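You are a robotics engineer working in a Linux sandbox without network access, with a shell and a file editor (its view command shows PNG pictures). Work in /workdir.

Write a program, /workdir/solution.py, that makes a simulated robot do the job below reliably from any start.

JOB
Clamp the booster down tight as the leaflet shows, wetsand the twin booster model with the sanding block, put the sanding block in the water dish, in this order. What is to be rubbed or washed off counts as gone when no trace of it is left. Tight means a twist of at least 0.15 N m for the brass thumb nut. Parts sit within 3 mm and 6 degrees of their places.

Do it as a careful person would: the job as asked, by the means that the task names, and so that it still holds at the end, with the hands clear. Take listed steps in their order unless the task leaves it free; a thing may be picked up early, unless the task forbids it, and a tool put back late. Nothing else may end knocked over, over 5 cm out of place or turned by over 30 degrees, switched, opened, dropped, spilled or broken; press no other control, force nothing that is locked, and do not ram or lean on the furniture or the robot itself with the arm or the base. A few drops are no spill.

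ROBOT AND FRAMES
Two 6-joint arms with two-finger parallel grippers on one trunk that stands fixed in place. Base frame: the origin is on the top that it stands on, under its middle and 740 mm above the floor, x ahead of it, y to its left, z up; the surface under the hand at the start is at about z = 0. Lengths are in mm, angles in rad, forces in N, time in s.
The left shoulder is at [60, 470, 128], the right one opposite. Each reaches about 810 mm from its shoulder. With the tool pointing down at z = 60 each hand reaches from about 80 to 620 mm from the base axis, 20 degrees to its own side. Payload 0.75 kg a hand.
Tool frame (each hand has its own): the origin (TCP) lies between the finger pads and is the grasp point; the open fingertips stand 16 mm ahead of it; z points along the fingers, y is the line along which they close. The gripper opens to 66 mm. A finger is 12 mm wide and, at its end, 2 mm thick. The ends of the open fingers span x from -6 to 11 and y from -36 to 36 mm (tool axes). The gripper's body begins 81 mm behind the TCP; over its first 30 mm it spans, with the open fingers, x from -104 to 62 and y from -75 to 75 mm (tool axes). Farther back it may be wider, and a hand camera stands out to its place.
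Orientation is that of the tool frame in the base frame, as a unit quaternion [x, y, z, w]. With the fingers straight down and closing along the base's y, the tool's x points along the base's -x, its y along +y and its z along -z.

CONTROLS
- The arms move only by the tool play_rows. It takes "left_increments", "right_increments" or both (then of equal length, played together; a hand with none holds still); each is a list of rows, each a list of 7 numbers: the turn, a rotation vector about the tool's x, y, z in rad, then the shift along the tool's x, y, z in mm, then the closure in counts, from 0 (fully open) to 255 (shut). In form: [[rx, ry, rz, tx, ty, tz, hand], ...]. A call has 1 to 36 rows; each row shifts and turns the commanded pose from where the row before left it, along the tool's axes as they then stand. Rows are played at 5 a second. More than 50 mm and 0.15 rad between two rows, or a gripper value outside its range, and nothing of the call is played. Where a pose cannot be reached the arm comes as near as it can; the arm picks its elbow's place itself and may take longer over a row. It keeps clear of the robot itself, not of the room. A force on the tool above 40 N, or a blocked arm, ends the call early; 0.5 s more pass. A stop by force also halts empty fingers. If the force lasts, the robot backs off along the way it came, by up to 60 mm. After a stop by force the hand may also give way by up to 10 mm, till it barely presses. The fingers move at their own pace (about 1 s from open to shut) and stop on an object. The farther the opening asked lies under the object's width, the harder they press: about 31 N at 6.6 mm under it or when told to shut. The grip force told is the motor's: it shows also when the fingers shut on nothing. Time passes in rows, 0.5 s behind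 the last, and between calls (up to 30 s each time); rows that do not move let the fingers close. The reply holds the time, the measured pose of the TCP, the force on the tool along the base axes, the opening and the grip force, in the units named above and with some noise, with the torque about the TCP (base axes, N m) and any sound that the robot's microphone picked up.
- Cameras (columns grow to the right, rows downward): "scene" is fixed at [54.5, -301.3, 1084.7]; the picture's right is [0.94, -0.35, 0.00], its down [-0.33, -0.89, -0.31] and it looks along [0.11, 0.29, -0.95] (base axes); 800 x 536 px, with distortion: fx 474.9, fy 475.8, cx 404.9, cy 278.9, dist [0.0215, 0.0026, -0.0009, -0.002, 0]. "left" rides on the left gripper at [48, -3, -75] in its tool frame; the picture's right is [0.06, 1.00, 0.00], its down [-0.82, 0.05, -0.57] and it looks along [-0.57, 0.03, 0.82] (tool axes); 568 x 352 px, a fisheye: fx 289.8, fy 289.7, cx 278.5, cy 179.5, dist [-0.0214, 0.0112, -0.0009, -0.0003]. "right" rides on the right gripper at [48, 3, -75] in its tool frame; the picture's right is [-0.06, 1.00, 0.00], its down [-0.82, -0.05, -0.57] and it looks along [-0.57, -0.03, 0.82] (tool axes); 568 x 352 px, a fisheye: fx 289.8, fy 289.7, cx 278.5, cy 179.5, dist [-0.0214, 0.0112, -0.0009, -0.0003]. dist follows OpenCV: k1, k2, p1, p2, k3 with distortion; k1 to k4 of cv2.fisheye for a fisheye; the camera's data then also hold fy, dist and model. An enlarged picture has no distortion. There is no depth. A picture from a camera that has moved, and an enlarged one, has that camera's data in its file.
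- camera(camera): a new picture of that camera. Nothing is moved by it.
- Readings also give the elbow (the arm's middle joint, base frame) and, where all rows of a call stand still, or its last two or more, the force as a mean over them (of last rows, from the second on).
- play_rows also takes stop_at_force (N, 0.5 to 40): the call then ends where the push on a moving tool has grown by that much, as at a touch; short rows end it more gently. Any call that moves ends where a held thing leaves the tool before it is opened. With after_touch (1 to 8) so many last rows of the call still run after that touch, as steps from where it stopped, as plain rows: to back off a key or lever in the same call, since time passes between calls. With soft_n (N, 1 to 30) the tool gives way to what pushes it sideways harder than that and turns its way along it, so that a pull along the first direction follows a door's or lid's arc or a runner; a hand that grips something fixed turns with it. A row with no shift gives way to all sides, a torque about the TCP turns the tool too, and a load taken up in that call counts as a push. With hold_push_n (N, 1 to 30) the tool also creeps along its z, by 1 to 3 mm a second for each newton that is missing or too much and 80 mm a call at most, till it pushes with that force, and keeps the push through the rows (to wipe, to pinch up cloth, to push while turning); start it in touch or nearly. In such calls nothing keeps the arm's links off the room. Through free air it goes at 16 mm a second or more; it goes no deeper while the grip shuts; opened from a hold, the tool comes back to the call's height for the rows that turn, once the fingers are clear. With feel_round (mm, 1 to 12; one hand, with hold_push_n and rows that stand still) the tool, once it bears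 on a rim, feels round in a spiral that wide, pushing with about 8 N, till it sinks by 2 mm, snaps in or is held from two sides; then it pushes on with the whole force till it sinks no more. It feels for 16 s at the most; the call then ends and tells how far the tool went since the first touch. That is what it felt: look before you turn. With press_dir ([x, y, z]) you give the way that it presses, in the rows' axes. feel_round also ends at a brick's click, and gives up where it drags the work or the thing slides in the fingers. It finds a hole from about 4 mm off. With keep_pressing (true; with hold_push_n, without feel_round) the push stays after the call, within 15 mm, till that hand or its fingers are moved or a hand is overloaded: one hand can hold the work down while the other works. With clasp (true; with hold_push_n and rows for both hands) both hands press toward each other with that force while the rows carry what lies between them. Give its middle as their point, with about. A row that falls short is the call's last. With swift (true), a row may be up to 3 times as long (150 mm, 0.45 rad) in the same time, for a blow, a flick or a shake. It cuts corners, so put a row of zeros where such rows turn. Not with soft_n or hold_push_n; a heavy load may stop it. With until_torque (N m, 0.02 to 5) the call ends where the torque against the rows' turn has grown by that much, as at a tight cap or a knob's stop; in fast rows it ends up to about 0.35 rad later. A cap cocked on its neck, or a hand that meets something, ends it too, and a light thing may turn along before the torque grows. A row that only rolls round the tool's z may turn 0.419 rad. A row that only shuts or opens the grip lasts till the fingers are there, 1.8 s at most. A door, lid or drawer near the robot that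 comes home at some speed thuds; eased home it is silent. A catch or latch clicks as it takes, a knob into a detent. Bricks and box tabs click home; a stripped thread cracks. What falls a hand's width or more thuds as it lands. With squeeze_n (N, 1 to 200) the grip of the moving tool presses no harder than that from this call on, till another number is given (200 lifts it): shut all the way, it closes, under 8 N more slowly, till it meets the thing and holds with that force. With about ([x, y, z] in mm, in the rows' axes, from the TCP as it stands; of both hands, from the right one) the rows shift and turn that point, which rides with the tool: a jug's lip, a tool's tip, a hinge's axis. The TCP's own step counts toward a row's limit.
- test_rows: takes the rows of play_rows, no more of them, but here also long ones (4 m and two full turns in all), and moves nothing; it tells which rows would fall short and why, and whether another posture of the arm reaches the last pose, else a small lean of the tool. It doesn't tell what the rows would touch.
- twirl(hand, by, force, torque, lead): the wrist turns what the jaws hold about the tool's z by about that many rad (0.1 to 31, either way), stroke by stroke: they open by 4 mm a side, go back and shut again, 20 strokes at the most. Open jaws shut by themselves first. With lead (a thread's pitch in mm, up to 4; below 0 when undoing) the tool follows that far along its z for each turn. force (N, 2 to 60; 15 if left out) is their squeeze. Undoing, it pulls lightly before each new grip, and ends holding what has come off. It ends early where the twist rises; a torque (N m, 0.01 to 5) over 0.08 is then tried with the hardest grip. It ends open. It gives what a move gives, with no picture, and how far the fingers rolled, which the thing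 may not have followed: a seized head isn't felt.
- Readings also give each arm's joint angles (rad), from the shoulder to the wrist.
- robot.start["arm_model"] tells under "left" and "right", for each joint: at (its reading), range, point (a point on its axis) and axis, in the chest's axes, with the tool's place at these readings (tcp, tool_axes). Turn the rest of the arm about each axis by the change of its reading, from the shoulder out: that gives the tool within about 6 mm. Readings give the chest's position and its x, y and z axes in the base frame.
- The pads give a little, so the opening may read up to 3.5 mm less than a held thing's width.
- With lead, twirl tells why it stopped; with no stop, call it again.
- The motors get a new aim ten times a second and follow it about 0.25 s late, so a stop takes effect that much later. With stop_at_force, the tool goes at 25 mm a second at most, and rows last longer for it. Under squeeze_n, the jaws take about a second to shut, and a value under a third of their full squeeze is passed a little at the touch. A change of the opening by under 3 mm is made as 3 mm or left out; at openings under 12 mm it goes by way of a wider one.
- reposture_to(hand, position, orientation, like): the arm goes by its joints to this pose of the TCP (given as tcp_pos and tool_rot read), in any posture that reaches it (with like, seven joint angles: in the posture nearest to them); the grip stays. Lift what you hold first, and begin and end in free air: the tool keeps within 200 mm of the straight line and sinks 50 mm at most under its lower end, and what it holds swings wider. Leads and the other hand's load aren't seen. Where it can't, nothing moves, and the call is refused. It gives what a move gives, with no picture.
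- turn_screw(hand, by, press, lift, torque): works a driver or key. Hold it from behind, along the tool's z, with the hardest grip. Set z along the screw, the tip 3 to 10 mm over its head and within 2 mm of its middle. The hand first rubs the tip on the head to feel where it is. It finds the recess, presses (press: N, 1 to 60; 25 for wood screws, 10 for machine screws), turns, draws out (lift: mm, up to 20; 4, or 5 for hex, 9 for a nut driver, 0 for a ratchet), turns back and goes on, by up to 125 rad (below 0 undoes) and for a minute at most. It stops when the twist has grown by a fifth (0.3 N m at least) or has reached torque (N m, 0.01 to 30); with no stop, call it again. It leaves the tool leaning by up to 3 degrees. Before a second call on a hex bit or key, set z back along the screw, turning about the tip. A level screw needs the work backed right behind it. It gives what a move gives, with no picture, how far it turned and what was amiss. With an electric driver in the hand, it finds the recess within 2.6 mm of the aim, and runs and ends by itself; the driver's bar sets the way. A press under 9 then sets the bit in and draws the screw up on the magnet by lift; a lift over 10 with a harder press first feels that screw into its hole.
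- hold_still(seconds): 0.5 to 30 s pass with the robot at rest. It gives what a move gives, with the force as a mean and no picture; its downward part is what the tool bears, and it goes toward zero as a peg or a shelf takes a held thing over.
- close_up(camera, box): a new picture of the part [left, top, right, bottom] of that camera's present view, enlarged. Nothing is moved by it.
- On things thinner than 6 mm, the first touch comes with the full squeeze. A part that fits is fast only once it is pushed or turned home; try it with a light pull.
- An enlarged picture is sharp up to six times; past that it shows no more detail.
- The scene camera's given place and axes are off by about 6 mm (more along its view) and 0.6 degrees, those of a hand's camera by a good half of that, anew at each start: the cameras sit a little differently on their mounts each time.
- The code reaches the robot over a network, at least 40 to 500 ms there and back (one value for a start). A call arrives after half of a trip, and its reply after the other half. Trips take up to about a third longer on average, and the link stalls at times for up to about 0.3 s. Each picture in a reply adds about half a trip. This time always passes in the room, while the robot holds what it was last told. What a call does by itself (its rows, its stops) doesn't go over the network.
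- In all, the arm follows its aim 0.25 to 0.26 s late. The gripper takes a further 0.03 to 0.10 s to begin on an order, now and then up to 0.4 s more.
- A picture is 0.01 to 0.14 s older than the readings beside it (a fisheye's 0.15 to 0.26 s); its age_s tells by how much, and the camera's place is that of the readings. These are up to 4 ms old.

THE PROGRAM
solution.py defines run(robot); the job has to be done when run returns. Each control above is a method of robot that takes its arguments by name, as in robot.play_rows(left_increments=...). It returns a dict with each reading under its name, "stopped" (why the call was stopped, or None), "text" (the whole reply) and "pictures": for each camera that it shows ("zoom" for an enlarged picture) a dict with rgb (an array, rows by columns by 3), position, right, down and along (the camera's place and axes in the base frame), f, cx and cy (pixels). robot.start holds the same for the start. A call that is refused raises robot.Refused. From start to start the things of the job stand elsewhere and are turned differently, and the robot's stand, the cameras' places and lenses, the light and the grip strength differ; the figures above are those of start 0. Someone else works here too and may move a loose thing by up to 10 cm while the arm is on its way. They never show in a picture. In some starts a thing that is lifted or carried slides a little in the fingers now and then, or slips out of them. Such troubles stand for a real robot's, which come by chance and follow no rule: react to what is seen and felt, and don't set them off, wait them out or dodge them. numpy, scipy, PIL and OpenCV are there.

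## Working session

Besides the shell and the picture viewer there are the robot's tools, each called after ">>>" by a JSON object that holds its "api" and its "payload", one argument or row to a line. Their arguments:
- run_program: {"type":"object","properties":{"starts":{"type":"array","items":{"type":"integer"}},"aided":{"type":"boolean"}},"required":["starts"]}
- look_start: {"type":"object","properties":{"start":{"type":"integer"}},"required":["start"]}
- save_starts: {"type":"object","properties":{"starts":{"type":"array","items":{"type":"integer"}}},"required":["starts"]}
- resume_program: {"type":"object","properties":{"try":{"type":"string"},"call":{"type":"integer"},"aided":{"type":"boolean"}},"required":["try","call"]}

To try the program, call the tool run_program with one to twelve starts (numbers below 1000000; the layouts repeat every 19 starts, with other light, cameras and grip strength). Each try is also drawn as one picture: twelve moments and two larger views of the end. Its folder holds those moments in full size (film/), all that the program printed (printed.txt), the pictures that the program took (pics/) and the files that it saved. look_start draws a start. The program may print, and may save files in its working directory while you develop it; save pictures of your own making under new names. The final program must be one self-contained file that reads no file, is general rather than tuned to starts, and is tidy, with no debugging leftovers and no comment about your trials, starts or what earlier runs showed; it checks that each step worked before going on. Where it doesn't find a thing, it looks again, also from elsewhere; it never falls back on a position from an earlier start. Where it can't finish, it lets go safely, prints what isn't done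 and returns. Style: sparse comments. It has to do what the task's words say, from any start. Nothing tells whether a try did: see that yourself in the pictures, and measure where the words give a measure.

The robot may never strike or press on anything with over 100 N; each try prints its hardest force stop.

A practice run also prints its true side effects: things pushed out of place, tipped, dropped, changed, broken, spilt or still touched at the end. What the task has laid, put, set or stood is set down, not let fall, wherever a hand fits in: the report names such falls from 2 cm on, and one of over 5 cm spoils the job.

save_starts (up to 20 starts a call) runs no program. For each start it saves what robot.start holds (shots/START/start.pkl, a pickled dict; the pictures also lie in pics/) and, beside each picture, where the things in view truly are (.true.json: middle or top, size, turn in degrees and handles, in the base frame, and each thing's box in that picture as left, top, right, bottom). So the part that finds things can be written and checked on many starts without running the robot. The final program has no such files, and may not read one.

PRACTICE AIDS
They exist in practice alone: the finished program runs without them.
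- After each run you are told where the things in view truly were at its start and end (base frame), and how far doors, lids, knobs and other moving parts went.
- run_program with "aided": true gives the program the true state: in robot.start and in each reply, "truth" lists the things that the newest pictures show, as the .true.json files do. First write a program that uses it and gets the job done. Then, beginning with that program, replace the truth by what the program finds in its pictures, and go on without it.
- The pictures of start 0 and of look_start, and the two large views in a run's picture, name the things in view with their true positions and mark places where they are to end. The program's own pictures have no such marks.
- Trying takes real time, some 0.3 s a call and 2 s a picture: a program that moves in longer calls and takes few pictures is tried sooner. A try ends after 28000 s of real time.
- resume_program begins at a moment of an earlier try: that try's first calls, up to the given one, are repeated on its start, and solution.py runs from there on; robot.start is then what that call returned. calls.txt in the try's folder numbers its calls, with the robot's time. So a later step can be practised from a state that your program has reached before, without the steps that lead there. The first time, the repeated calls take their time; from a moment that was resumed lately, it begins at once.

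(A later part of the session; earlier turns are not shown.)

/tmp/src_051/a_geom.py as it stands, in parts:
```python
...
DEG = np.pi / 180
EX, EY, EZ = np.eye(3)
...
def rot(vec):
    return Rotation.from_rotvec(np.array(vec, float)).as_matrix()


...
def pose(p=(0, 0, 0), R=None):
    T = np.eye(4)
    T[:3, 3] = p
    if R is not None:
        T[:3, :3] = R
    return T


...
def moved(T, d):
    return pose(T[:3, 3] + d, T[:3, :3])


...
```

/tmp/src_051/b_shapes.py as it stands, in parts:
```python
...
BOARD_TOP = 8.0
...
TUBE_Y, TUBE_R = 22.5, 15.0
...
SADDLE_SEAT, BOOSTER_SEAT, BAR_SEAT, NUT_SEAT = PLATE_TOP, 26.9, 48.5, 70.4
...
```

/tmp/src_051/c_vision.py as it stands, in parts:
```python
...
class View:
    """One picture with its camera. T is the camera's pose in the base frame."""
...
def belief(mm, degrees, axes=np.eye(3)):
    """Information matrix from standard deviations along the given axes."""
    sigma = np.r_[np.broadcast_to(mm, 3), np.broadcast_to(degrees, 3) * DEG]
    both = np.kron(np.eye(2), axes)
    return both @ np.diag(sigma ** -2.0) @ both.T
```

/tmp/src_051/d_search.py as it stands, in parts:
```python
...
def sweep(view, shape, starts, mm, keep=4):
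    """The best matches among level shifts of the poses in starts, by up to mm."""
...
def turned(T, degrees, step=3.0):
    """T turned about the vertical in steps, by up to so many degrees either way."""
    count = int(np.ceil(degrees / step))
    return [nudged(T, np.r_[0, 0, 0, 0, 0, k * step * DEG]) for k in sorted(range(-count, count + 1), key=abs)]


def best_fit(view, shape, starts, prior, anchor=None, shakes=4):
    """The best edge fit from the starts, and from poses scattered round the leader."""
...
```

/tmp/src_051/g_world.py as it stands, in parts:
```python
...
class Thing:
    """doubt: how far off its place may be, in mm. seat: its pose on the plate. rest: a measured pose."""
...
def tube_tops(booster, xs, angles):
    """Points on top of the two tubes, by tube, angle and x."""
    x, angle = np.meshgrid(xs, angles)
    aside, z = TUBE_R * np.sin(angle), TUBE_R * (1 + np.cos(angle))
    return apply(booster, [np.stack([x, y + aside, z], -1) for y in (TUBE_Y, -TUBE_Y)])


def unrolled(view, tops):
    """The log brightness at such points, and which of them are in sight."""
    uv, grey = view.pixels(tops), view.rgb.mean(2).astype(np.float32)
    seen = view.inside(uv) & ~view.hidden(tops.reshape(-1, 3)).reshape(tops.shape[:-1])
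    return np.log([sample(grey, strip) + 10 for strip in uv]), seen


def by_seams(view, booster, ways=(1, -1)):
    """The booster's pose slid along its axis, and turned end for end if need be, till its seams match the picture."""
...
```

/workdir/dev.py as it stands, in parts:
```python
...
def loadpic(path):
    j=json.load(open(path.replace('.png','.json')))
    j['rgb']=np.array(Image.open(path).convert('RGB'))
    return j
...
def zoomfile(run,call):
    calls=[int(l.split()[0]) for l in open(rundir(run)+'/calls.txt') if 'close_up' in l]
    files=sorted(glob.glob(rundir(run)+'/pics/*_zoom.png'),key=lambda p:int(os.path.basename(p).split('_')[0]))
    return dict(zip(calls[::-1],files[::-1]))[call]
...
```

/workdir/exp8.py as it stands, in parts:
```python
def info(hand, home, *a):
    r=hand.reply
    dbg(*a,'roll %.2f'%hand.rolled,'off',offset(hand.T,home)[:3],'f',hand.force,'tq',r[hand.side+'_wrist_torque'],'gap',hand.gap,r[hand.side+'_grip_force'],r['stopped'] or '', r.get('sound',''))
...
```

>>> {"api": "run_program", "payload": {
  "starts": [412,413,414,415,416,417,418,419,420,421,422,423]
}}

```text
start 412: the program ran to its end; ended at 1965 s after 955 calls; force stops 0; side effects: none; picture: runs/051_start412/film.png
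truly, at the start (base frame, mm): cradle plate middle [310.0, 0.0, 52.0], turned -90.0 degrees; twin booster model middle [425.0, 250.0, 24.0], turned -90.0 degrees; blue saddle middle [173.0, -108.0, 15.0], turned -101.0 degrees; blue saddle middle [91.0, 170.0, 11.0], turned 87.0 degrees; blue saddle middle [265.0, 274.0, 19.0], turned -90.0 degrees; orange clamp bar middle [137.0, 266.0, 11.0], turned 128.0 degrees; orange clamp bar middle [265.0, 342.0, 19.0], turned 118.0 degrees; brass thumb nut middle [442.0, -109.0, 16.0], turned 141.0 degrees; brass thumb nut middle [400.0, -368.0, 16.0], turned -56.0 degrees; sanding block middle [191.0, 95.0, 18.0], turned -49.0 degrees; wet dish top [238.0, -262.0, 13.0], turned 140.0 degrees; sanding board middle [360.0, 0.0, 4.0], turned -90.0 degrees; water dish middle [238.0, -262.0, 24.0], turned 140.0 degrees; cradle leaflet middle [642.0, 1.0, 133.0], turned -92.0 degrees
truly, at the end (base frame, mm): cradle plate middle [310.0, 0.0, 52.0], turned -90.0 degrees; twin booster model middle [310.0, 0.0, 53.0], turned 90.0 degrees; blue saddle middle [310.0, 1.0, 34.0], turned -90.0 degrees; blue saddle middle [310.0, 94.0, 34.0], turned -90.0 degrees; blue saddle middle [310.0, -94.0, 34.0], turned -90.0 degrees; orange clamp bar middle [310.0, -94.0, 70.0], turned 90.0 degrees; orange clamp bar middle [310.0, 94.0, 70.0], turned 89.0 degrees; brass thumb nut middle [310.0, -94.0, 88.0], turned 125.0 degrees; brass thumb nut middle [310.0, 94.0, 88.0], turned -35.0 degrees; sanding block middle [237.0, -259.0, 25.0], turned -102.0 degrees; wet dish top [238.0, -262.0, 13.0], turned 140.0 degrees; folded blue t-shirt middle [387.0, 590.0, 31.0], turned -89.0 degrees; folded blue t-shirt middle [397.0, 594.0, 10.0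], turned -91.0 degrees; water dish middle [238.0, -262.0, 24.0], turned 140.0 degrees

start 413: the program ran to its end; ended at 1636 s after 822 calls; force stops 0; side effects: none; picture: runs/051_start413/film.png
truly, at the start (base frame, mm): cradle plate middle [269.0, -61.0, 52.0], turned -149.0 degrees; twin booster model middle [425.0, 200.0, 24.0], turned -90.0 degrees; blue saddle middle [277.0, 109.0, 19.0], turned 90.0 degrees; blue saddle middle [265.0, 174.0, 19.0], turned -89.0 degrees; blue saddle middle [265.0, 224.0, 19.0], turned -90.0 degrees; orange clamp bar middle [122.0, 219.0, 11.0], turned -100.0 degrees; orange clamp bar middle [234.0, 300.0, 19.0], turned -124.0 degrees; brass thumb nut middle [348.0, -215.0, 16.0], turned 173.0 degrees; brass thumb nut middle [400.0, -394.0, 16.0], turned 26.0 degrees; sanding block middle [316.0, -265.0, 20.0], turned 159.0 degrees; wet dish top [216.0, -325.0, 13.0], turned 84.0 degrees; sanding board middle [360.0, -50.0, 4.0], turned -90.0 degrees; water dish middle [216.0, -325.0, 24.0], turned 84.0 degrees; cradle leaflet middle [634.0, -70.0, 133.0], turned -90.0 degrees; folded blue t-shirt middle [387.0, 540.0, 31.0], turned -89.0 degrees
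truly, at the end (base frame, mm): cradle plate middle [269.0, -63.0, 52.0], turned -150.0 degrees; twin booster model middle [271.0, -63.0, 53.0], turned 30.0 degrees; blue saddle middle [269.0, -63.0, 34.0], turned 30.0 degrees; blue saddle middle [188.0, -111.0, 34.0], turned -150.0 degrees; blue saddle middle [350.0, -16.0, 34.0], turned -150.0 degrees; orange clamp bar middle [188.0, -111.0, 70.0], turned -150.0 degrees; orange clamp bar middle [350.0, -16.0, 70.0], turned -150.0 degrees; brass thumb nut middle [188.0, -110.0, 88.0], turned 96.0 degrees; brass thumb nut middle [350.0, -16.0, 88.0], turned -2.0 degrees; sanding block middle [214.0, -323.0, 25.0], turned 12.0 degrees; wet dish top [216.0, -325.0, 13.0], turned 84.0 degrees; folded blue t-shirt middle [387.0, 540.0, 31.0], turned -89.0 degrees; folded blue t-shirt middle [397.0, 545.0, 10.0], turned -91.0 degrees; water dish middle [216.0, -325.0, 24.0], turned 84.0 degrees

start 414: the program ran to its end; ended at 2011 s after 957 calls; force stops 0; side effects: none; picture: runs/051_start414/film.png
truly, at the start (base frame, mm): cradle plate middle [296.0, -70.0, 52.0], turned -90.0 degrees; twin booster model middle [425.0, 200.0, 24.0], turned -90.0 degrees; blue saddle middle [166.0, 77.0, 15.0], turned 72.0 degrees; blue saddle middle [309.0, 207.0, 19.0], turned 169.0 degrees; blue saddle middle [148.0, 229.0, 11.0], turned -95.0 degrees; orange clamp bar middle [213.0, 281.0, 15.0], turned -102.0 degrees; orange clamp bar middle [176.0, 347.0, 11.0], turned 121.0 degrees; brass thumb nut middle [429.0, -29.0, 16.0], turned -1.0 degrees; brass thumb nut middle [438.0, -322.0, 16.0], turned -7.0 degrees; sanding block middle [185.0, -164.0, 17.0], turned -33.0 degrees; wet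 dish top [167.0, -295.0, 10.0], turned 163.0 degrees; sanding board middle [360.0, -50.0, 4.0], turned -90.0 degrees; cradle leaflet middle [643.0, 13.0, 133.0], turned -91.0 degrees; water dish middle [166.0, -295.0, 21.0], turned 163.0 degrees; folded blue t-shirt middle [387.0, 540.0, 31.0], turned -89.0 degrees; folded blue t-shirt middle [397.0, 545.0, 10.0], turned -91.0 degrees
truly, at the end (base frame, mm): cradle plate middle [296.0, -69.0, 52.0], turned -90.0 degrees; twin booster model middle [296.0, -71.0, 53.0], turned 90.0 degrees; blue saddle middle [296.0, -70.0, 34.0], turned 90.0 degrees; blue saddle middle [296.0, -164.0, 34.0], turned 90.0 degrees; blue saddle middle [296.0, 24.0, 34.0], turned -90.0 degrees; orange clamp bar middle [296.0, -163.0, 70.0], turned 90.0 degrees; orange clamp bar middle [296.0, 24.0, 70.0], turned 90.0 degrees; brass thumb nut middle [296.0, -163.0, 88.0], turned -20.0 degrees; brass thumb nut middle [297.0, 25.0, 88.0], turned 35.0 degrees; sanding block middle [163.0, -296.0, 21.0], turned -74.0 degrees; wet dish top [165.0, -295.0, 9.0], turned 163.0 degrees; folded blue t-shirt middle [387.0, 540.0, 31.0], turned -89.0 degrees; folded blue t-shirt middle [397.0, 545.0, 10.0], turned -91.0 degrees; water dish middle [164.0, -295.0, 21.0], turned 163.0 degrees

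start 415: the program ran to its end; ended at 1837 s after 878 calls; force stops 0; side effects: none; picture: runs/051_start415/film.png
truly, at the start (base frame, mm): cradle plate middle [288.0, -70.0, 51.0], turned 167.0 degrees; twin booster model middle [425.0, 201.0, 24.0], turned -90.0 degrees; blue saddle middle [87.0, 129.0, 11.0], turned -134.0 degrees; blue saddle middle [274.0, 166.0, 19.0], turned 90.0 degrees; blue saddle middle [255.0, 273.0, 19.0], turned 73.0 degrees; orange clamp bar middle [156.0, 203.0, 11.0], turned -86.0 degrees; orange clamp bar middle [281.0, 364.0, 15.0], turned -159.0 degrees; brass thumb nut middle [499.0, -202.0, 16.0], turned 3.0 degrees; brass thumb nut middle [461.0, -361.0, 16.0], turned 179.0 degrees; sanding block middle [177.0, 69.0, 16.0], turned 145.0 degrees; wet dish top [275.0, -359.0, 13.0], turned -90.0 degrees; sanding board middle [360.0, -49.0, 4.0], turned -90.0 degrees; cradle leaflet middle [640.0, -62.0, 133.0], turned -91.0 degrees; water dish middle [275.0, -359.0, 24.0], turned -90.0 degrees; folded blue t-shirt middle [387.0, 540.0, 31.0], turned -89.0 degrees; folded blue t-shirt middle [397.0, 545.0, 10.0], turned -91.0 degrees
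truly, at the end (base frame, mm): cradle plate middle [286.0, -71.0, 51.0], turned 167.0 degrees; twin booster model middle [285.0, -70.0, 52.0], turned 167.0 degrees; blue saddle middle [379.0, -91.0, 34.0], turned 167.0 degrees; blue saddle middle [286.0, -70.0, 33.0], turned 167.0 degrees; blue saddle middle [195.0, -50.0, 32.0], turned -13.0 degrees; orange clamp bar middle [378.0, -92.0, 70.0], turned -13.0 degrees; orange clamp bar middle [194.0, -49.0, 68.0], turned -13.0 degrees; brass thumb nut middle [378.0, -91.0, 88.0], turned 135.0 degrees; brass thumb nut middle [194.0, -50.0, 86.0], turned -86.0 degrees; sanding block middle [277.0, -360.0, 25.0], turned 140.0 degrees; wet dish top [275.0, -359.0, 13.0], turned -90.0 degrees; folded blue t-shirt middle [387.0, 540.0, 31.0], turned -89.0 degrees; water dish middle [275.0, -359.0, 24.0], turned -90.0 degrees; folded blue t-shirt middle [397.0, 545.0, 10.0], turned -91.0 degrees
fitting a nut: the right arm was stopped on its way

start 416: the program ran to its end; ended at 2083 s after 901 calls; force stops 0; side effects: none; picture: runs/051_start416/film.png
truly, at the start (base frame, mm): cradle plate middle [310.0, -50.0, 52.0], turned -90.0 degrees; twin booster model middle [425.0, 200.0, 24.0], turned -90.0 degrees; blue saddle middle [100.0, 73.0, 11.0], turned 124.0 degrees; blue saddle middle [265.0, 174.0, 19.0], turned -89.0 degrees; blue saddle middle [189.0, 355.0, 11.0], turned -25.0 degrees; orange clamp bar middle [156.0, 193.0, 11.0], turned -48.0 degrees; orange clamp bar middle [296.0, 301.0, 19.0], turned 41.0 degrees; brass thumb nut middle [483.0, -207.0, 16.0], turned -84.0 degrees; brass thumb nut middle [438.0, -385.0, 16.0], turned -176.0 degrees; sanding block middle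 [269.0, -257.0, 20.0], turned 106.0 degrees; wet dish top [166.0, -256.0, 10.0], turned 177.0 degrees; sanding board middle [360.0, -50.0, 4.0], turned -90.0 degrees; water dish middle [165.0, -256.0, 21.0], turned 177.0 degrees; cradle leaflet middle [641.0, -28.0, 133.0], turned -91.0 degrees; folded blue t-shirt middle [387.0, 540.0, 31.0], turned -89.0 degrees; folded blue t-shirt middle [397.0, 545.0, 10.0], turned -91.0 degrees
truly, at the end (base frame, mm): cradle plate middle [310.0, -50.0, 52.0], turned -90.0 degrees; twin booster model middle [310.0, -50.0, 53.0], turned 90.0 degrees; blue saddle middle [310.0, -144.0, 34.0], turned -90.0 degrees; blue saddle middle [310.0, -50.0, 34.0], turned -90.0 degrees; blue saddle middle [310.0, 43.0, 34.0], turned 90.0 degrees; orange clamp bar middle [310.0, -144.0, 70.0], turned -90.0 degrees; orange clamp bar middle [310.0, 43.0, 70.0], turned -90.0 degrees; brass thumb nut middle [310.0, -144.0, 88.0], turned -95.0 degrees; brass thumb nut middle [310.0, 44.0, 88.0], turned 47.0 degrees; sanding block middle [162.0, -255.0, 21.0], turned 97.0 degrees; wet dish top [164.0, -256.0, 9.0], turned 177.0 degrees; folded blue t-shirt middle [387.0, 540.0, 31.0], turned -89.0 degrees; folded blue t-shirt middle [397.0, 545.0, 10.0], turned -91.0 degrees; water dish middle [163.0, -256.0, 21.0], turned 177.0 degrees
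fitting a bar: the fingers met something beside the bar

start 417: the program ran to its end; ended at 1960 s after 977 calls; force stops 0; side effects: none; picture: runs/051_start417/film.png
truly, at the start (base frame, mm): cradle plate middle [310.0, -50.0, 52.0], turned -90.0 degrees; twin booster model middle [425.0, 200.0, 24.0], turned -90.0 degrees; blue saddle middle [303.0, 336.0, 19.0], turned -168.0 degrees; blue saddle middle [265.0, 174.0, 19.0], turned -89.0 degrees; blue saddle middle [265.0, 224.0, 19.0], turned -90.0 degrees; orange clamp bar middle [265.0, 274.0, 19.0], turned -90.0 degrees; orange clamp bar middle [171.0, 283.0, 15.0], turned 128.0 degrees; brass thumb nut middle [344.0, -229.0, 16.0], turned 115.0 degrees; brass thumb nut middle [487.0, -332.0, 16.0], turned -100.0 degrees; sanding block middle [269.0, -378.0, 20.0], turned 72.0 degrees; wet dish top [82.0, -163.0, 5.0], turned 21.0 degrees; sanding board middle [360.0, -50.0, 4.0], turned -90.0 degrees; water dish middle [82.0, -163.0, 16.0], turned 21.0 degrees; cradle leaflet middle [643.0, 1.0, 133.0], turned -90.0 degrees
truly, at the end (base frame, mm): cradle plate middle [310.0, -51.0, 52.0], turned -90.0 degrees; twin booster model middle [310.0, -49.0, 53.0], turned -90.0 degrees; blue saddle middle [310.0, 43.0, 34.0], turned 90.0 degrees; blue saddle middle [310.0, -51.0, 34.0], turned -90.0 degrees; blue saddle middle [310.0, -145.0, 34.0], turned 90.0 degrees; orange clamp bar middle [310.0, -144.0, 70.0], turned -90.0 degrees; orange clamp bar middle [309.0, 43.0, 70.0], turned 90.0 degrees; brass thumb nut middle [310.0, -145.0, 88.0], turned 95.0 degrees; brass thumb nut middle [310.0, 43.0, 88.0], turned 111.0 degrees; sanding block middle [81.0, -164.0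, 17.0], turned -61.0 degrees; wet dish top [82.0, -163.0, 5.0], turned 21.0 degrees; folded blue t-shirt middle [387.0, 540.0, 31.0], turned -89.0 degrees; folded blue t-shirt middle [397.0, 544.0, 10.0], turned -91.0 degrees; water dish middle [82.0, -163.0, 16.0], turned 21.0 degrees
fitting a booster: the booster is not where it was seen
fitting a booster: the booster does not go down to its seat

start 418: the program ran to its end; ended at 2241 s after 925 calls; force stops 0; side effects: none; picture: runs/051_start418/film.png
truly, at the start (base frame, mm): cradle plate middle [321.0, -135.0, 52.0], turned 0.0 degrees; twin booster model middle [428.0, 178.0, 24.0], turned -90.0 degrees; blue saddle middle [311.0, 134.0, 19.0], turned -153.0 degrees; blue saddle middle [101.0, 61.0, 11.0], turned -155.0 degrees; blue saddle middle [78.0, 324.0, 11.0], turned 179.0 degrees; orange clamp bar middle [63.0, 177.0, 11.0], turned -20.0 degrees; orange clamp bar middle [255.0, 324.0, 15.0], turned 60.0 degrees; brass thumb nut middle [460.0, -252.0, 16.0], turned -102.0 degrees; brass thumb nut middle [448.0, -316.0, 16.0], turned 110.0 degrees; sanding block middle [307.0, -284.0, 20.0], turned 13.0 degrees; wet dish top [277.0, -382.0, 13.0], turned -90.0 degrees; sanding board middle [362.0, -72.0, 4.0], turned -90.0 degrees; cradle leaflet middle [635.0, -50.0, 133.0], turned -90.0 degrees; water dish middle [277.0, -382.0, 24.0], turned -90.0 degrees; folded blue t-shirt middle [387.0, 540.0, 31.0], turned -89.0 degrees; folded blue t-shirt middle [397.0, 545.0, 10.0], turned -91.0 degrees
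truly, at the end (base frame, mm): cradle plate middle [321.0, -135.0, 52.0], turned 0.0 degrees; twin booster model middle [323.0, -135.0, 53.0], turned 0.0 degrees; blue saddle middle [321.0, -135.0, 34.0], turned 0.0 degrees; blue saddle middle [227.0, -135.0, 34.0], turned -180.0 degrees; blue saddle middle [415.0, -135.0, 34.0], turned -180.0 degrees; orange clamp bar middle [227.0, -135.0, 70.0], turned -2.0 degrees; orange clamp bar middle [414.0, -134.0, 70.0], turned 0.0 degrees; brass thumb nut middle [227.0, -135.0, 88.0], turned -19.0 degrees; brass thumb nut middle [415.0, -135.0, 88.0], turned 41.0 degrees; sanding block middle [275.0, -381.0, 25.0], turned 160.0 degrees; wet dish top [277.0, -382.0, 13.0], turned -90.0 degrees; water dish middle [277.0, -382.0, 24.0], turned -90.0 degrees; folded blue t-shirt middle [387.0, 540.0, 31.0], turned -89.0 degrees; folded blue t-shirt middle [397.0, 545.0, 10.0], turned -91.0 degrees; sanding board middle [362.0, -72.0, 4.0], turned -90.0 degrees

start 419: the program ran to its end; ended at 2116 s after 1031 calls; force stops 0; side effects: none; picture: runs/051_start419/film.png
truly, at the start (base frame, mm): cradle plate middle [275.0, -152.0, 51.0], turned 1.0 degrees; twin booster model middle [425.0, 200.0, 24.0], turned -90.0 degrees; blue saddle middle [242.0, 98.0, 19.0], turned -47.0 degrees; blue saddle middle [265.0, 174.0, 19.0], turned -89.0 degrees; blue saddle middle [272.0, 239.0, 19.0], turned -153.0 degrees; orange clamp bar middle [155.0, 215.0, 11.0], turned -32.0 degrees; orange clamp bar middle [243.0, 351.0, 15.0], turned 36.0 degrees; brass thumb nut middle [487.0, 4.0, 16.0], turned -114.0 degrees; brass thumb nut middle [425.0, -386.0, 16.0], turned -151.0 degrees; sanding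 block middle [120.0, -261.0, 12.0], turned 139.0 degrees; wet dish top [260.0, -376.0, 13.0], turned -22.0 degrees; sanding board middle [360.0, -50.0, 4.0], turned -90.0 degrees; cradle leaflet middle [635.0, -50.0, 133.0], turned -90.0 degrees; water dish middle [260.0, -376.0, 24.0], turned -22.0 degrees; folded blue t-shirt middle [387.0, 540.0, 31.0], turned -89.0 degrees; folded blue t-shirt middle [397.0, 544.0, 10.0], turned -91.0 degrees
truly, at the end (base frame, mm): cradle plate middle [273.0, -152.0, 51.0], turned 0.0 degrees; twin booster model middle [273.0, -151.0, 52.0], turned 0.0 degrees; blue saddle middle [273.0, -151.0, 33.0], turned -180.0 degrees; blue saddle middle [367.0, -150.0, 34.0], turned -180.0 degrees; blue saddle middle [179.0, -152.0, 32.0], turned -180.0 degrees; orange clamp bar middle [366.0, -150.0, 70.0], turned -179.0 degrees; orange clamp bar middle [178.0, -153.0, 68.0], turned -180.0 degrees; brass thumb nut middle [367.0, -151.0, 88.0], turned -29.0 degrees; brass thumb nut middle [179.0, -152.0, 86.0], turned -32.0 degrees; sanding block middle [259.0, -375.0, 25.0], turned -19.0 degrees; wet dish top [260.0, -376.0, 13.0], turned -22.0 degrees; water dish middle [260.0, -376.0, 24.0], turned -22.0 degrees; folded blue t-shirt middle [387.0, 540.0, 31.0], turned -89.0 degrees; folded blue t-shirt middle [397.0, 544.0, 10.0], turned -91.0 degrees
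fitting a saddle: the saddle is not where it was seen

start 420: the program ran to its end; ended at 1891 s after 949 calls; force stops 0; side effects: none; picture: runs/051_start420/film.png
truly, at the start (base frame, mm): cradle plate middle [260.0, 0.0, 52.0], turned -90.0 degrees; twin booster model middle [375.0, 250.0, 24.0], turned -90.0 degrees; blue saddle middle [135.0, 103.0, 16.0], turned 141.0 degrees; blue saddle middle [71.0, -88.0, 11.0], turned -15.0 degrees; blue saddle middle [137.0, 244.0, 16.0], turned -33.0 degrees; orange clamp bar middle [72.0, 233.0, 11.0], turned 0.0 degrees; orange clamp bar middle [233.0, 419.0, 7.0], turned 81.0 degrees; brass thumb nut middle [407.0, 19.0, 16.0], turned -141.0 degrees; brass thumb nut middle [357.0, -373.0, 16.0], turned 31.0 degrees; sanding block middle [126.0, -190.0, 16.0], turned 165.0 degrees; wet dish top [196.0, -303.0, 13.0], turned -177.0 degrees; sanding board middle [310.0, 0.0, 4.0], turned -90.0 degrees; cradle leaflet middle [586.0, -104.0, 133.0], turned -90.0 degrees; water dish middle [196.0, -303.0, 24.0], turned -177.0 degrees
truly, at the end (base frame, mm): cradle plate middle [260.0, -1.0, 52.0], turned -90.0 degrees; twin booster model middle [260.0, 0.0, 53.0], turned 90.0 degrees; blue saddle middle [260.0, -1.0, 34.0], turned 90.0 degrees; blue saddle middle [260.0, -95.0, 34.0], turned -90.0 degrees; blue saddle middle [260.0, 93.0, 34.0], turned 90.0 degrees; orange clamp bar middle [260.0, -95.0, 70.0], turned -90.0 degrees; orange clamp bar middle [260.0, 93.0, 70.0], turned -90.0 degrees; brass thumb nut middle [260.0, -95.0, 88.0], turned -160.0 degrees; brass thumb nut middle [260.0, 93.0, 88.0], turned 54.0 degrees; sanding block middle [197.0, -304.0, 25.0],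 turned 73.0 degrees; wet dish top [196.0, -303.0, 13.0], turned -177.0 degrees; folded blue t-shirt middle [337.0, 590.0, 31.0], turned -89.0 degrees; folded blue t-shirt middle [347.0, 594.0, 10.0], turned -91.0 degrees; water dish middle [196.0, -303.0, 24.0], turned -177.0 degrees
fitting a bar: the left arm was stopped on its way
fitting a nut: the fingers met something beside the nut

start 421: the program ran to its end; ended at 2103 s after 1007 calls; force stops 0; side effects: none; picture: runs/051_start421/film.png
truly, at the start (base frame, mm): cradle plate middle [313.0, -120.0, 52.0], turned -172.0 degrees; twin booster model middle [425.0, 100.0, 24.0], turned -90.0 degrees; blue saddle middle [321.0, 40.0, 19.0], turned -99.0 degrees; blue saddle middle [265.0, 74.0, 19.0], turned -89.0 degrees; blue saddle middle [113.0, 125.0, 11.0], turned 101.0 degrees; orange clamp bar middle [265.0, 174.0, 19.0], turned -90.0 degrees; orange clamp bar middle [265.0, 224.0, 19.0], turned -91.0 degrees; brass thumb nut middle [508.0, -148.0, 16.0], turned 119.0 degrees; brass thumb nut middle [474.0, -474.0, 16.0], turned -113.0 degrees; sanding block middle [182.0, -282.0, 17.0], turned 65.0 degrees; wet dish top [284.0, -408.0, 13.0], turned -135.0 degrees; sanding board middle [360.0, -150.0, 4.0], turned -90.0 degrees; water dish middle [284.0, -408.0, 24.0], turned -135.0 degrees; cradle leaflet middle [635.0, -150.0, 133.0], turned -90.0 degrees; folded blue t-shirt middle [387.0, 440.0, 31.0], turned -89.0 degrees; folded blue t-shirt middle [397.0, 445.0, 10.0], turned -91.0 degrees
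truly, at the end (base frame, mm): cradle plate middle [313.0, -120.0, 52.0], turned -172.0 degrees; twin booster model middle [313.0, -119.0, 53.0], turned -172.0 degrees; blue saddle middle [313.0, -119.0, 34.0], turned 8.0 degrees; blue saddle middle [220.0, -133.0, 34.0], turned -172.0 degrees; blue saddle middle [406.0, -106.0, 34.0], turned 8.0 degrees; orange clamp bar middle [220.0, -134.0, 70.0], turned -172.0 degrees; orange clamp bar middle [406.0, -106.0, 70.0], turned -172.0 degrees; brass thumb nut middle [220.0, -133.0, 88.0], turned 17.0 degrees; brass thumb nut middle [406.0, -106.0, 88.0], turned -167.0 degrees; sanding block middle [282.0, -406.0, 25.0], turned -40.0 degrees; wet dish top [284.0, -408.0, 13.0], turned -135.0 degrees; water dish middle [284.0, -408.0, 24.0], turned -135.0 degrees; folded blue t-shirt middle [387.0, 440.0, 31.0], turned -89.0 degrees; folded blue t-shirt middle [397.0, 445.0, 10.0], turned -91.0 degrees; sanding board middle [360.0, -150.0, 4.0], turned -90.0 degrees
fitting a booster: the right arm was stopped on its way
fitting a booster: the right arm was stopped on its way

start 422: the program ran to its end; ended at 2088 s after 884 calls; force stops 0; side effects: none; picture: runs/051_start422/film.png
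truly, at the start (base frame, mm): cradle plate middle [250.0, -13.0, 52.0], turned -157.0 degrees; twin booster model middle [375.0, 250.0, 24.0], turned -90.0 degrees; blue saddle middle [61.0, 147.0, 11.0], turned 140.0 degrees; blue saddle middle [252.0, 161.0, 19.0], turned 83.0 degrees; blue saddle middle [215.0, 274.0, 19.0], turned -90.0 degrees; orange clamp bar middle [244.0, 327.0, 19.0], turned -113.0 degrees; orange clamp bar middle [195.0, 383.0, 19.0], turned 82.0 degrees; brass thumb nut middle [429.0, -70.0, 16.0], turned 28.0 degrees; brass thumb nut middle [418.0, -313.0, 16.0], turned 33.0 degrees; sanding block middle [137.0, -207.0, 17.0], turned -73.0 degrees; wet dish top [211.0, -312.0, 13.0], turned -15.0 degrees; folded blue t-shirt middle [337.0, 590.0, 31.0], turned -89.0 degrees; water dish middle [211.0, -312.0, 24.0], turned -15.0 degrees; folded blue t-shirt middle [347.0, 594.0, 10.0], turned -91.0 degrees; cradle leaflet middle [589.0, -9.0, 133.0], turned -90.0 degrees; sanding board middle [310.0, 0.0, 4.0], turned -90.0 degrees
truly, at the end (base frame, mm): cradle plate middle [250.0, -14.0, 52.0], turned -157.0 degrees; twin booster model middle [251.0, -14.0, 53.0], turned 23.0 degrees; blue saddle middle [164.0, -51.0, 34.0], turned 23.0 degrees; blue saddle middle [250.0, -14.0, 34.0], turned 23.0 degrees; blue saddle middle [337.0, 23.0, 34.0], turned -157.0 degrees; orange clamp bar middle [164.0, -51.0, 70.0], turned -157.0 degrees; orange clamp bar middle [336.0, 23.0, 70.0], turned 23.0 degrees; brass thumb nut middle [164.0, -51.0, 88.0], turned -58.0 degrees; brass thumb nut middle [336.0, 24.0, 88.0], turned 19.0 degrees; sanding block middle [208.0, -312.0, 25.0], turned -171.0 degrees; wet dish top [211.0, -312.0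, 13.0], turned -15.0 degrees; folded blue t-shirt middle [337.0, 590.0, 31.0], turned -89.0 degrees; folded blue t-shirt middle [347.0, 594.0, 10.0], turned -91.0 degrees; water dish middle [211.0, -312.0, 24.0], turned -15.0 degrees
fitting a nut: the nut is not where it was seen

start 423: the program ran to its end; ended at 2148 s after 932 calls; force stops 0; side effects: none; picture: runs/051_start423/film.png
truly, at the start (base frame, mm): cradle plate middle [294.0, -62.0, 52.0], turned -90.0 degrees; twin booster model middle [411.0, 187.0, 24.0], turned -90.0 degrees; blue saddle middle [218.0, 162.0, 19.0], turned 87.0 degrees; blue saddle middle [190.0, 53.0, 19.0], turned 48.0 degrees; blue saddle middle [267.0, 256.0, 19.0], turned -129.0 degrees; orange clamp bar middle [168.0, 248.0, 15.0], turned 97.0 degrees; orange clamp bar middle [64.0, 246.0, 11.0], turned 75.0 degrees; brass thumb nut middle [423.0, -181.0, 16.0], turned -106.0 degrees; brass thumb nut middle [406.0, -423.0, 16.0], turned -50.0 degrees; sanding block middle [236.0, -361.0, 20.0], turned -17.0 degrees; wet dish top [125.0, -276.0, 5.0], turned -29.0 degrees; sanding board middle [344.0, -62.0, 4.0], turned -90.0 degrees; water dish middle [125.0, -276.0, 16.0], turned -29.0 degrees; cradle leaflet middle [636.0, -97.0, 133.0], turned -93.0 degrees; folded blue t-shirt middle [387.0, 540.0, 31.0], turned -89.0 degrees
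truly, at the end (base frame, mm): cradle plate middle [293.0, -62.0, 52.0], turned -90.0 degrees; twin booster model middle [293.0, -63.0, 53.0], turned 90.0 degrees; blue saddle middle [293.0, -156.0, 34.0], turned -90.0 degrees; blue saddle middle [293.0, -63.0, 34.0], turned 90.0 degrees; blue saddle middle [293.0, 31.0, 34.0], turned 90.0 degrees; orange clamp bar middle [293.0, -156.0, 70.0], turned 90.0 degrees; orange clamp bar middle [293.0, 32.0, 70.0], turned 90.0 degrees; brass thumb nut middle [293.0, -156.0, 88.0], turned -119.0 degrees; brass thumb nut middle [293.0, 32.0, 88.0], turned -26.0 degrees; sanding block middle [125.0, -277.0, 17.0], turned -79.0 degrees; wet dish top [125.0, -276.0, 5.0], turned -29.0 degrees; folded blue t-shirt middle [387.0, 540.0, 31.0], turned -89.0 degrees; folded blue t-shirt middle [397.0, 545.0, 10.0], turned -91.0 degrees; water dish middle [125.0, -276.0, 16.0], turned -29.0 degrees
fitting a saddle: the saddle is not where it was seen
```

```bash
cd /workdir && cmp solution.py runs/051_start412/solution.py && ls runs/051_start412 && ls runs/051_start412/pics | tail -8 && tail -30 runs/051_start412/calls.txt && cat t61.py && cat runs/051_start412/pics/$(ls runs/051_start412/pics | grep json | tail -1) | head -40; df -h /workdir | tail -1
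```

```text
calls.txt
film
film.png
pics
printed.txt
solution.py
928_zoom.json
928_zoom.png
936_zoom.json
936_zoom.png
988_zoom.json
988_zoom.png
992_zoom.json
992_zoom.png
926 1920.2 s play_rows
927 1922.2 s play_rows
928 1924.8 s play_rows
929 1926.0 s play_rows
930 1926.8 s reposture_to
931 1928.2 s play_rows
932 1930.1 s play_rows
933 1930.2 s close_up
934 1932.4 s play_rows
935 1933.6 s play_rows
936 1934.8 s play_rows
937 1938.6 s play_rows
938 1939.6 s play_rows
939 1940.7 s play_rows
940 1946.9 s play_rows
941 1947.9 s play_rows
942 1948.0 s close_up
943 1948.5 s close_up
944 1948.7 s close_up
945 1949.7 s play_rows
946 1950.7 s play_rows
947 1951.5 s play_rows
948 1952.5 s play_rows
949 1953.6 s play_rows
950 1959.8 s play_rows
951 1960.8 s play_rows
952 1961.7 s play_rows
953 1962.7 s play_rows
954 1963.5 s play_rows
955 1964.5 s play_rows
from dev import *
import sys,glob
rows=[]
def strip(f):
    vs,T,fitted=pickle.load(open(f,'rb'))
    out=[]
    for v in vs:
        V=View(dict(rgb=v['rgb'],position=v['T'][:3,3],right=v['T'][:3,0],down=v['T'][:3,1],along=v['T'][:3,2],f=v['f'][0],cx=v['c'][0],cy=v['c'][1]))
        s,seen=unrolled(V,tube_tops(fitted,np.arange(-75*3,80*3)/3,np.arange(-33,34)/3/TUBE_R))
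        s=np.array([cv2.GaussianBlur(x,(0,0),1.2)-cv2.blur(cv2.GaussianBlur(x,(0,0),1.2),(45,1)) for x in s])
        out.append(s)
    return np.clip(128+np.vstack(list(np.mean(out,0)))*1800,0,255).astype(np.uint8)
for d in sys.argv[1:]:
    fs=sorted(glob.glob(f'runs/{d}/snap_*'),key=lambda f:int(f.split('_')[-1][:-4]))
    im=np.hstack([strip(f) for f in (fs[0],fs[-1])])
    im=cv2.resize(im,None,fx=1.5,fy=1.5)
    cv2.putText(im,d,(2,14),0,0.5,255,1)
    rows.append(np.pad(im,((0,5),(0,0))))
cv2.imwrite('v/m.png',np.vstack(rows))
{"position": [248.4, -225.1, 188.1], "right": [0.9649, -0.2623, -0.0099], "down": [-0.224, -0.8426, 0.4897], "along": [-0.1368, -0.4703, -0.8718], "f": 538.2, "cx": 305.7, "cy": 454.0, "age_s": 0.22}/dev/vda        252G  8.3G   73G  11% /
```

View /workdir/runs/051_start417/film.png

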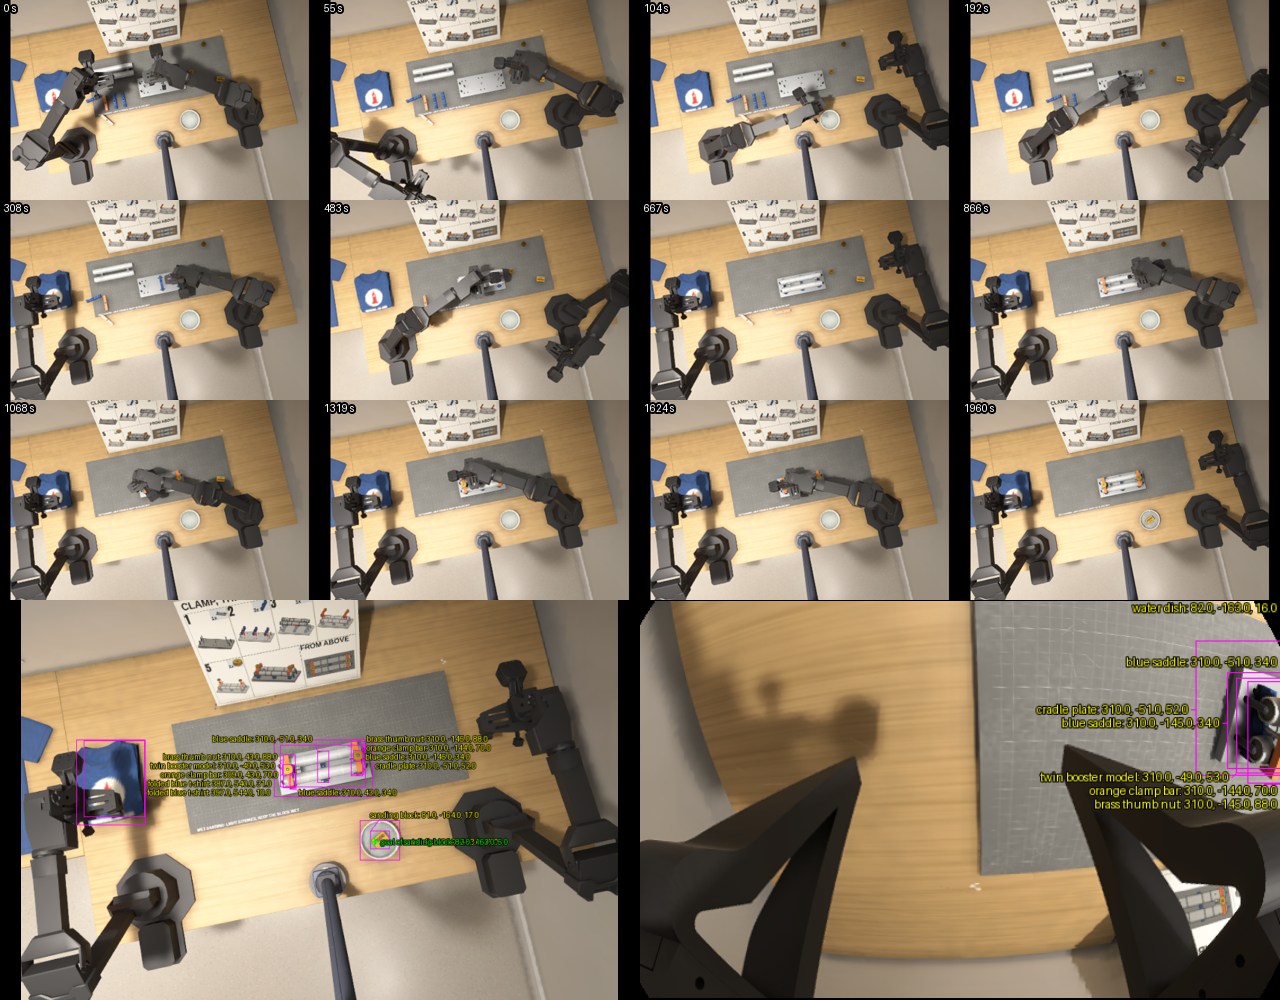

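```bash
cd /workdir && ls runs/051_start412/pics | grep png | sort -n | tr '\n' ' '; echo; grep close_up runs/051_start412/calls.txt | awk '{print $1}' | tr '\n' ' '; echo; head -5 runs/051_start412/calls.txt; cat dev.py | head -40
```

```text
000_left.png 000_right.png 000_scene.png 013_zoom.png 014_zoom.png 015_zoom.png 016_zoom.png 017_zoom.png 018_zoom.png 020_zoom.png 021_zoom.png 027_zoom.png 033_zoom.png 038_zoom.png 043_zoom.png 048_zoom.png 058_zoom.png 064_zoom.png 069_zoom.png 074_zoom.png 079_zoom.png 090_zoom.png 091_zoom.png 092_zoom.png 093_zoom.png 094_zoom.png 095_zoom.png 096_zoom.png 097_zoom.png 105_zoom.png 107_zoom.png 116_zoom.png 121_zoom.png 123_zoom.png 136_zoom.png 147_zoom.png 149_zoom.png 159_zoom.png 164_zoom.png 179_zoom.png 181_zoom.png 192_zoom.png 197_zoom.png 199_zoom.png 210_zoom.png 219_zoom.png 221_zoom.png 231_zoom.png 235_zoom.png 237_zoom.png 250_zoom.png 255_zoom.png 261_zoom.png 263_zoom.png 272_zoom.png 277_zoom.png 293_zoom.png 298_zoom.png 300_zoom.png 309_zoom.png 313_zoom.png 328_zoom.png 330_zoom.png 342_zoom.png 346_zoom.png 348_zoom.png 362_zoom.png 371_zoom.png 374_zoom.png 376_zoom.png 384_zoom.png 390_zoom.png 395_zoom.png 397_zoom.png 407_zoom.png 411_zoom.png 425_zoom.png 428_zoom.png 440_zoom.png 444_zoom.png 446_zoom.png 456_zoom.png 464_zoom.png 466_zoom.png 475_zoom.png 479_zoom.png 481_zoom.png 490_zoom.png 499_zoom.png 508_zoom.png 515_zoom.png 523_zoom.png 530_zoom.png 537_zoom.png 545_zoom.png 557_zoom.png 567_zoom.png 568_zoom.png 573_zoom.png 575_zoom.png 585_zoom.png 589_zoom.png 603_zoom.png 605_zoom.png 616_zoom.png 620_zoom.png 622_zoom.png 632_zoom.png 643_zoom.png 650_zoom.png 660_zoom.png 668_zoom.png 677_zoom.png 685_zoom.png 693_zoom.png 705_zoom.png 714_zoom.png 715_zoom.png 721_zoom.png 722_zoom.png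 723_zoom.png 731_zoom.png 733_zoom.png 743_zoom.png 747_zoom.png 755_zoom.png 801_zoom.png 805_zoom.png 813_zoom.png 862_zoom.png 867_zoom.png 875_zoom.png 923_zoom.png 928_zoom.png 936_zoom.png 988_zoom.png 992_zoom.png 1000_zoom.png 1009_zoom.png 1010_zoom.png 1011_zoom.png 
11 12 13 14 15 16 17 18 23 27 31 35 39 47 51 55 59 63 72 73 74 75 76 77 78 79 85 87 95 99 101 112 121 123 132 136 150 152 162 166 168 178 186 188 197 201 203 214 219 224 226 235 239 254 259 261 269 273 287 289 300 304 306 319 327 330 332 340 345 350 352 361 365 379 381 393 397 399 408 416 418 426 430 432 441 449 458 465 472 479 486 494 505 515 516 521 523 532 536 550 552 562 566 568 578 588 595 605 613 621 629 637 649 657 658 664 665 666 674 676 685 689 697 741 745 753 800 804 812 859 863 871 921 925 933 942 943 944 
1 1.0 s play_rows
2 1.8 s reposture_to
3 4.6 s play_rows
4 7.7 s play_rows
5 8.7 s play_rows
import json,glob,os,sys,pickle,time
import numpy as np
from PIL import Image
np.set_printoptions(precision=2,suppress=True,linewidth=200)
def load_src(pattern='/workdir/src/[a-y]_*.py'):
    src=''.join(open(f).read() for f in sorted(glob.glob(pattern))).replace("open('log.txt', 'w')","__import__('sys').stdout")
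    g={'__name__':'sol'}
    exec(compile(src,'sol','exec'),g)
    return g
globals().update({k:v for k,v in load_src().items() if not k.startswith('__')})
def loadpic(path):
    j=json.load(open(path.replace('.png','.json')))
    j['rgb']=np.array(Image.open(path).convert('RGB'))
    return j
def V(run,n):
    return View(loadpic(glob.glob(f'/workdir/runs/{run}*/pics/{n:03d}_*.png')[0]))
def draw(view,items,k=1,img=None):
    img=cv2.resize(view.rgb,None,fx=k,fy=k,interpolation=cv2.INTER_CUBIC) if img is None else img
    cols=[(255,0,0),(0,255,0),(255,0,255),(0,255,255),(255,255,0)]
    for i,(shape,T) in enumerate(items):
        P,t,w=edge_points(view,shape,T,700)
        for u in view.pixels(apply(T,P)):
            x,y=np.round((u+.5)*k-.5).astype(int)
            img[max(y,0):y+1+(k>1),max(x,0):x+1+(k>1)]=cols[i%5]
    return img
def sheet(imgs,out,cols=3,w=None):
    if w: imgs=[cv2.resize(i,(w,int(i.shape[0]*w/i.shape[1])),interpolation=cv2.INTER_AREA) for i in imgs]
    W=max(i.shape[1] for i in imgs);H=max(i.shape[0] for i in imgs)
    rows=(len(imgs)+cols-1)//cols
    M=np.zeros((H*rows,W*cols,3),np.uint8)
    for k,i in enumerate(imgs): M[(k//cols)*H:(k//cols)*H+i.shape[0],(k%cols)*W:(k%cols)*W+i.shape[1]]=i
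    Image.fromarray(M).save(out)
def rectify(view,T,o,ex,ey,xr,yr,k=10,grid=5):
    xs=np.arange(xr[0],xr[1],1/k);ys=np.arange(yr[1],yr[0],-1/k)
    P=np.array(o,float)+xs[None,:,None]*np.array(ex)+ys[:,None,None]*np.array(ey)
    im=sample(view.rgb,view.pixels(apply(T,P))).copy()
    for x in range(int(np.ceil(xr[0]/grid))*grid,int(xr[1]),grid):
        c=int(round((x-xr[0])*k));im[::4,c]=(255,0,0)
        if x%(2*grid)==0: cv2.putText(im,str(x),(c+2,12),0,.4,(255,0,0),1)
    for y in range(int(np.floor(yr[1]/grid))*grid,int(yr[0]),-grid):
```

```bash
cd /workdir && cat > t65.py <<'EOF'
from dev import *
import sys,glob,re
ENDS={412:(310,0,90),413:(271,-63,30),414:(296,-71,90),415:(285,-70,167),416:(310,-50,90),417:(310,-49,-90),418:(323,-135,0),419:(273,-151,0),420:(260,0,90),421:(313,-119,-172),422:(251,-14,23),423:(293,-63,90)}
rows=[]
for s in map(int,sys.argv[2:]):
    d=f'runs/{sys.argv[1]}_start{s}'
    ns=sorted(int(os.path.basename(f).split('_')[0]) for f in glob.glob(d+'/pics/*_zoom.png'))
    tr=[n for n in ns if n+1 in ns and n+2 in ns and n-1 not in ns and n+3 not in ns and n>500]
    x,y,a=ENDS[s]
    out=[];info=[]
    for n in (tr[-2] if len(tr)>1 else tr[-1],tr[-1]):
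        vs=[View(loadpic(f'{d}/pics/{n+k:03d}_zoom.png')) for k in range(3)]
        th=Thing('booster',pose((x,y,BOARD_TOP+BOOSTER_SEAT),rot(EZ*a*DEG)),30.0)
        fits=[]
        for dz in (0,-8,8):
            st=sweep(vs[0],th.shape,turned(moved(th.T,dz*EZ),8,2),30)
            fits.append(best_fit(vs[0],th.shape,st,belief((10,10,8),(5,5,6))))
        fit=max(fits,key=lambda f:f.score)
        T=by_seams(vs[0],fit.T)
        strips=[]
        for V_ in vs[1:]:
            g,seen=unrolled(V_,tube_tops(T,np.arange(-75*3,80*3)/3,np.arange(-33,34)/3/TUBE_R))
            strips.append([cv2.GaussianBlur(q,(0,0),1.2)-cv2.blur(cv2.GaussianBlur(q,(0,0),1.2),(45,1)) for q in g])
        out.append(np.clip(128+np.vstack(list(np.mean(strips,0)))*1800,0,255).astype(np.uint8)); info.append((n,round(fit.score,2)))
    print(s,tr,info)
    im=cv2.resize(np.hstack(out),None,fx=1.5,fy=1.5); cv2.putText(im,str(s),(2,14),0,0.5,255,1)
    rows.append(np.pad(im,((0,5),(0,0))))
cv2.imwrite('v/m.png',np.vstack(rows))
EOF
python t65.py 051 412 413 414 415 416 417 | grep -v seams && cp v/m.png v/m1.png && python t65.py 051 418 419 420 421 422 423 | grep -v seams && cp v/m.png v/m2.png
```

```text
412 [721, 1009] [(721, np.float64(0.53)), (1009, np.float64(0.53))]
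413 [599, 871] [(599, np.float64(0.52)), (871, np.float64(0.51))]
414 [683, 1010] [(683, np.float64(0.58)), (1010, np.float64(0.5))]
415 [631, 926] [(631, np.float64(0.49)), (926, np.float64(0.49))]
416 [677, 956] [(677, np.float64(0.45)), (956, np.float64(0.45))]
417 [760, 1030] [(760, np.float64(0.57)), (1030, np.float64(0.56))]
418 [705, 979] [(705, np.float64(0.55)), (979, np.float64(0.55))]
419 [815, 1082] [(815, np.float64(0.49)), (1082, np.float64(0.5))]
420 [720, 1002] [(720, np.float64(0.48)), (1002, np.float64(0.6))]
421 [767, 1062] [(767, np.float64(0.56)), (1062, np.float64(0.57))]
422 [658, 935] [(658, np.float64(0.56)), (935, np.float64(0.56))]
423 [708, 987] [(708, np.float64(0.61)), (987, np.float64(0.6))]
```

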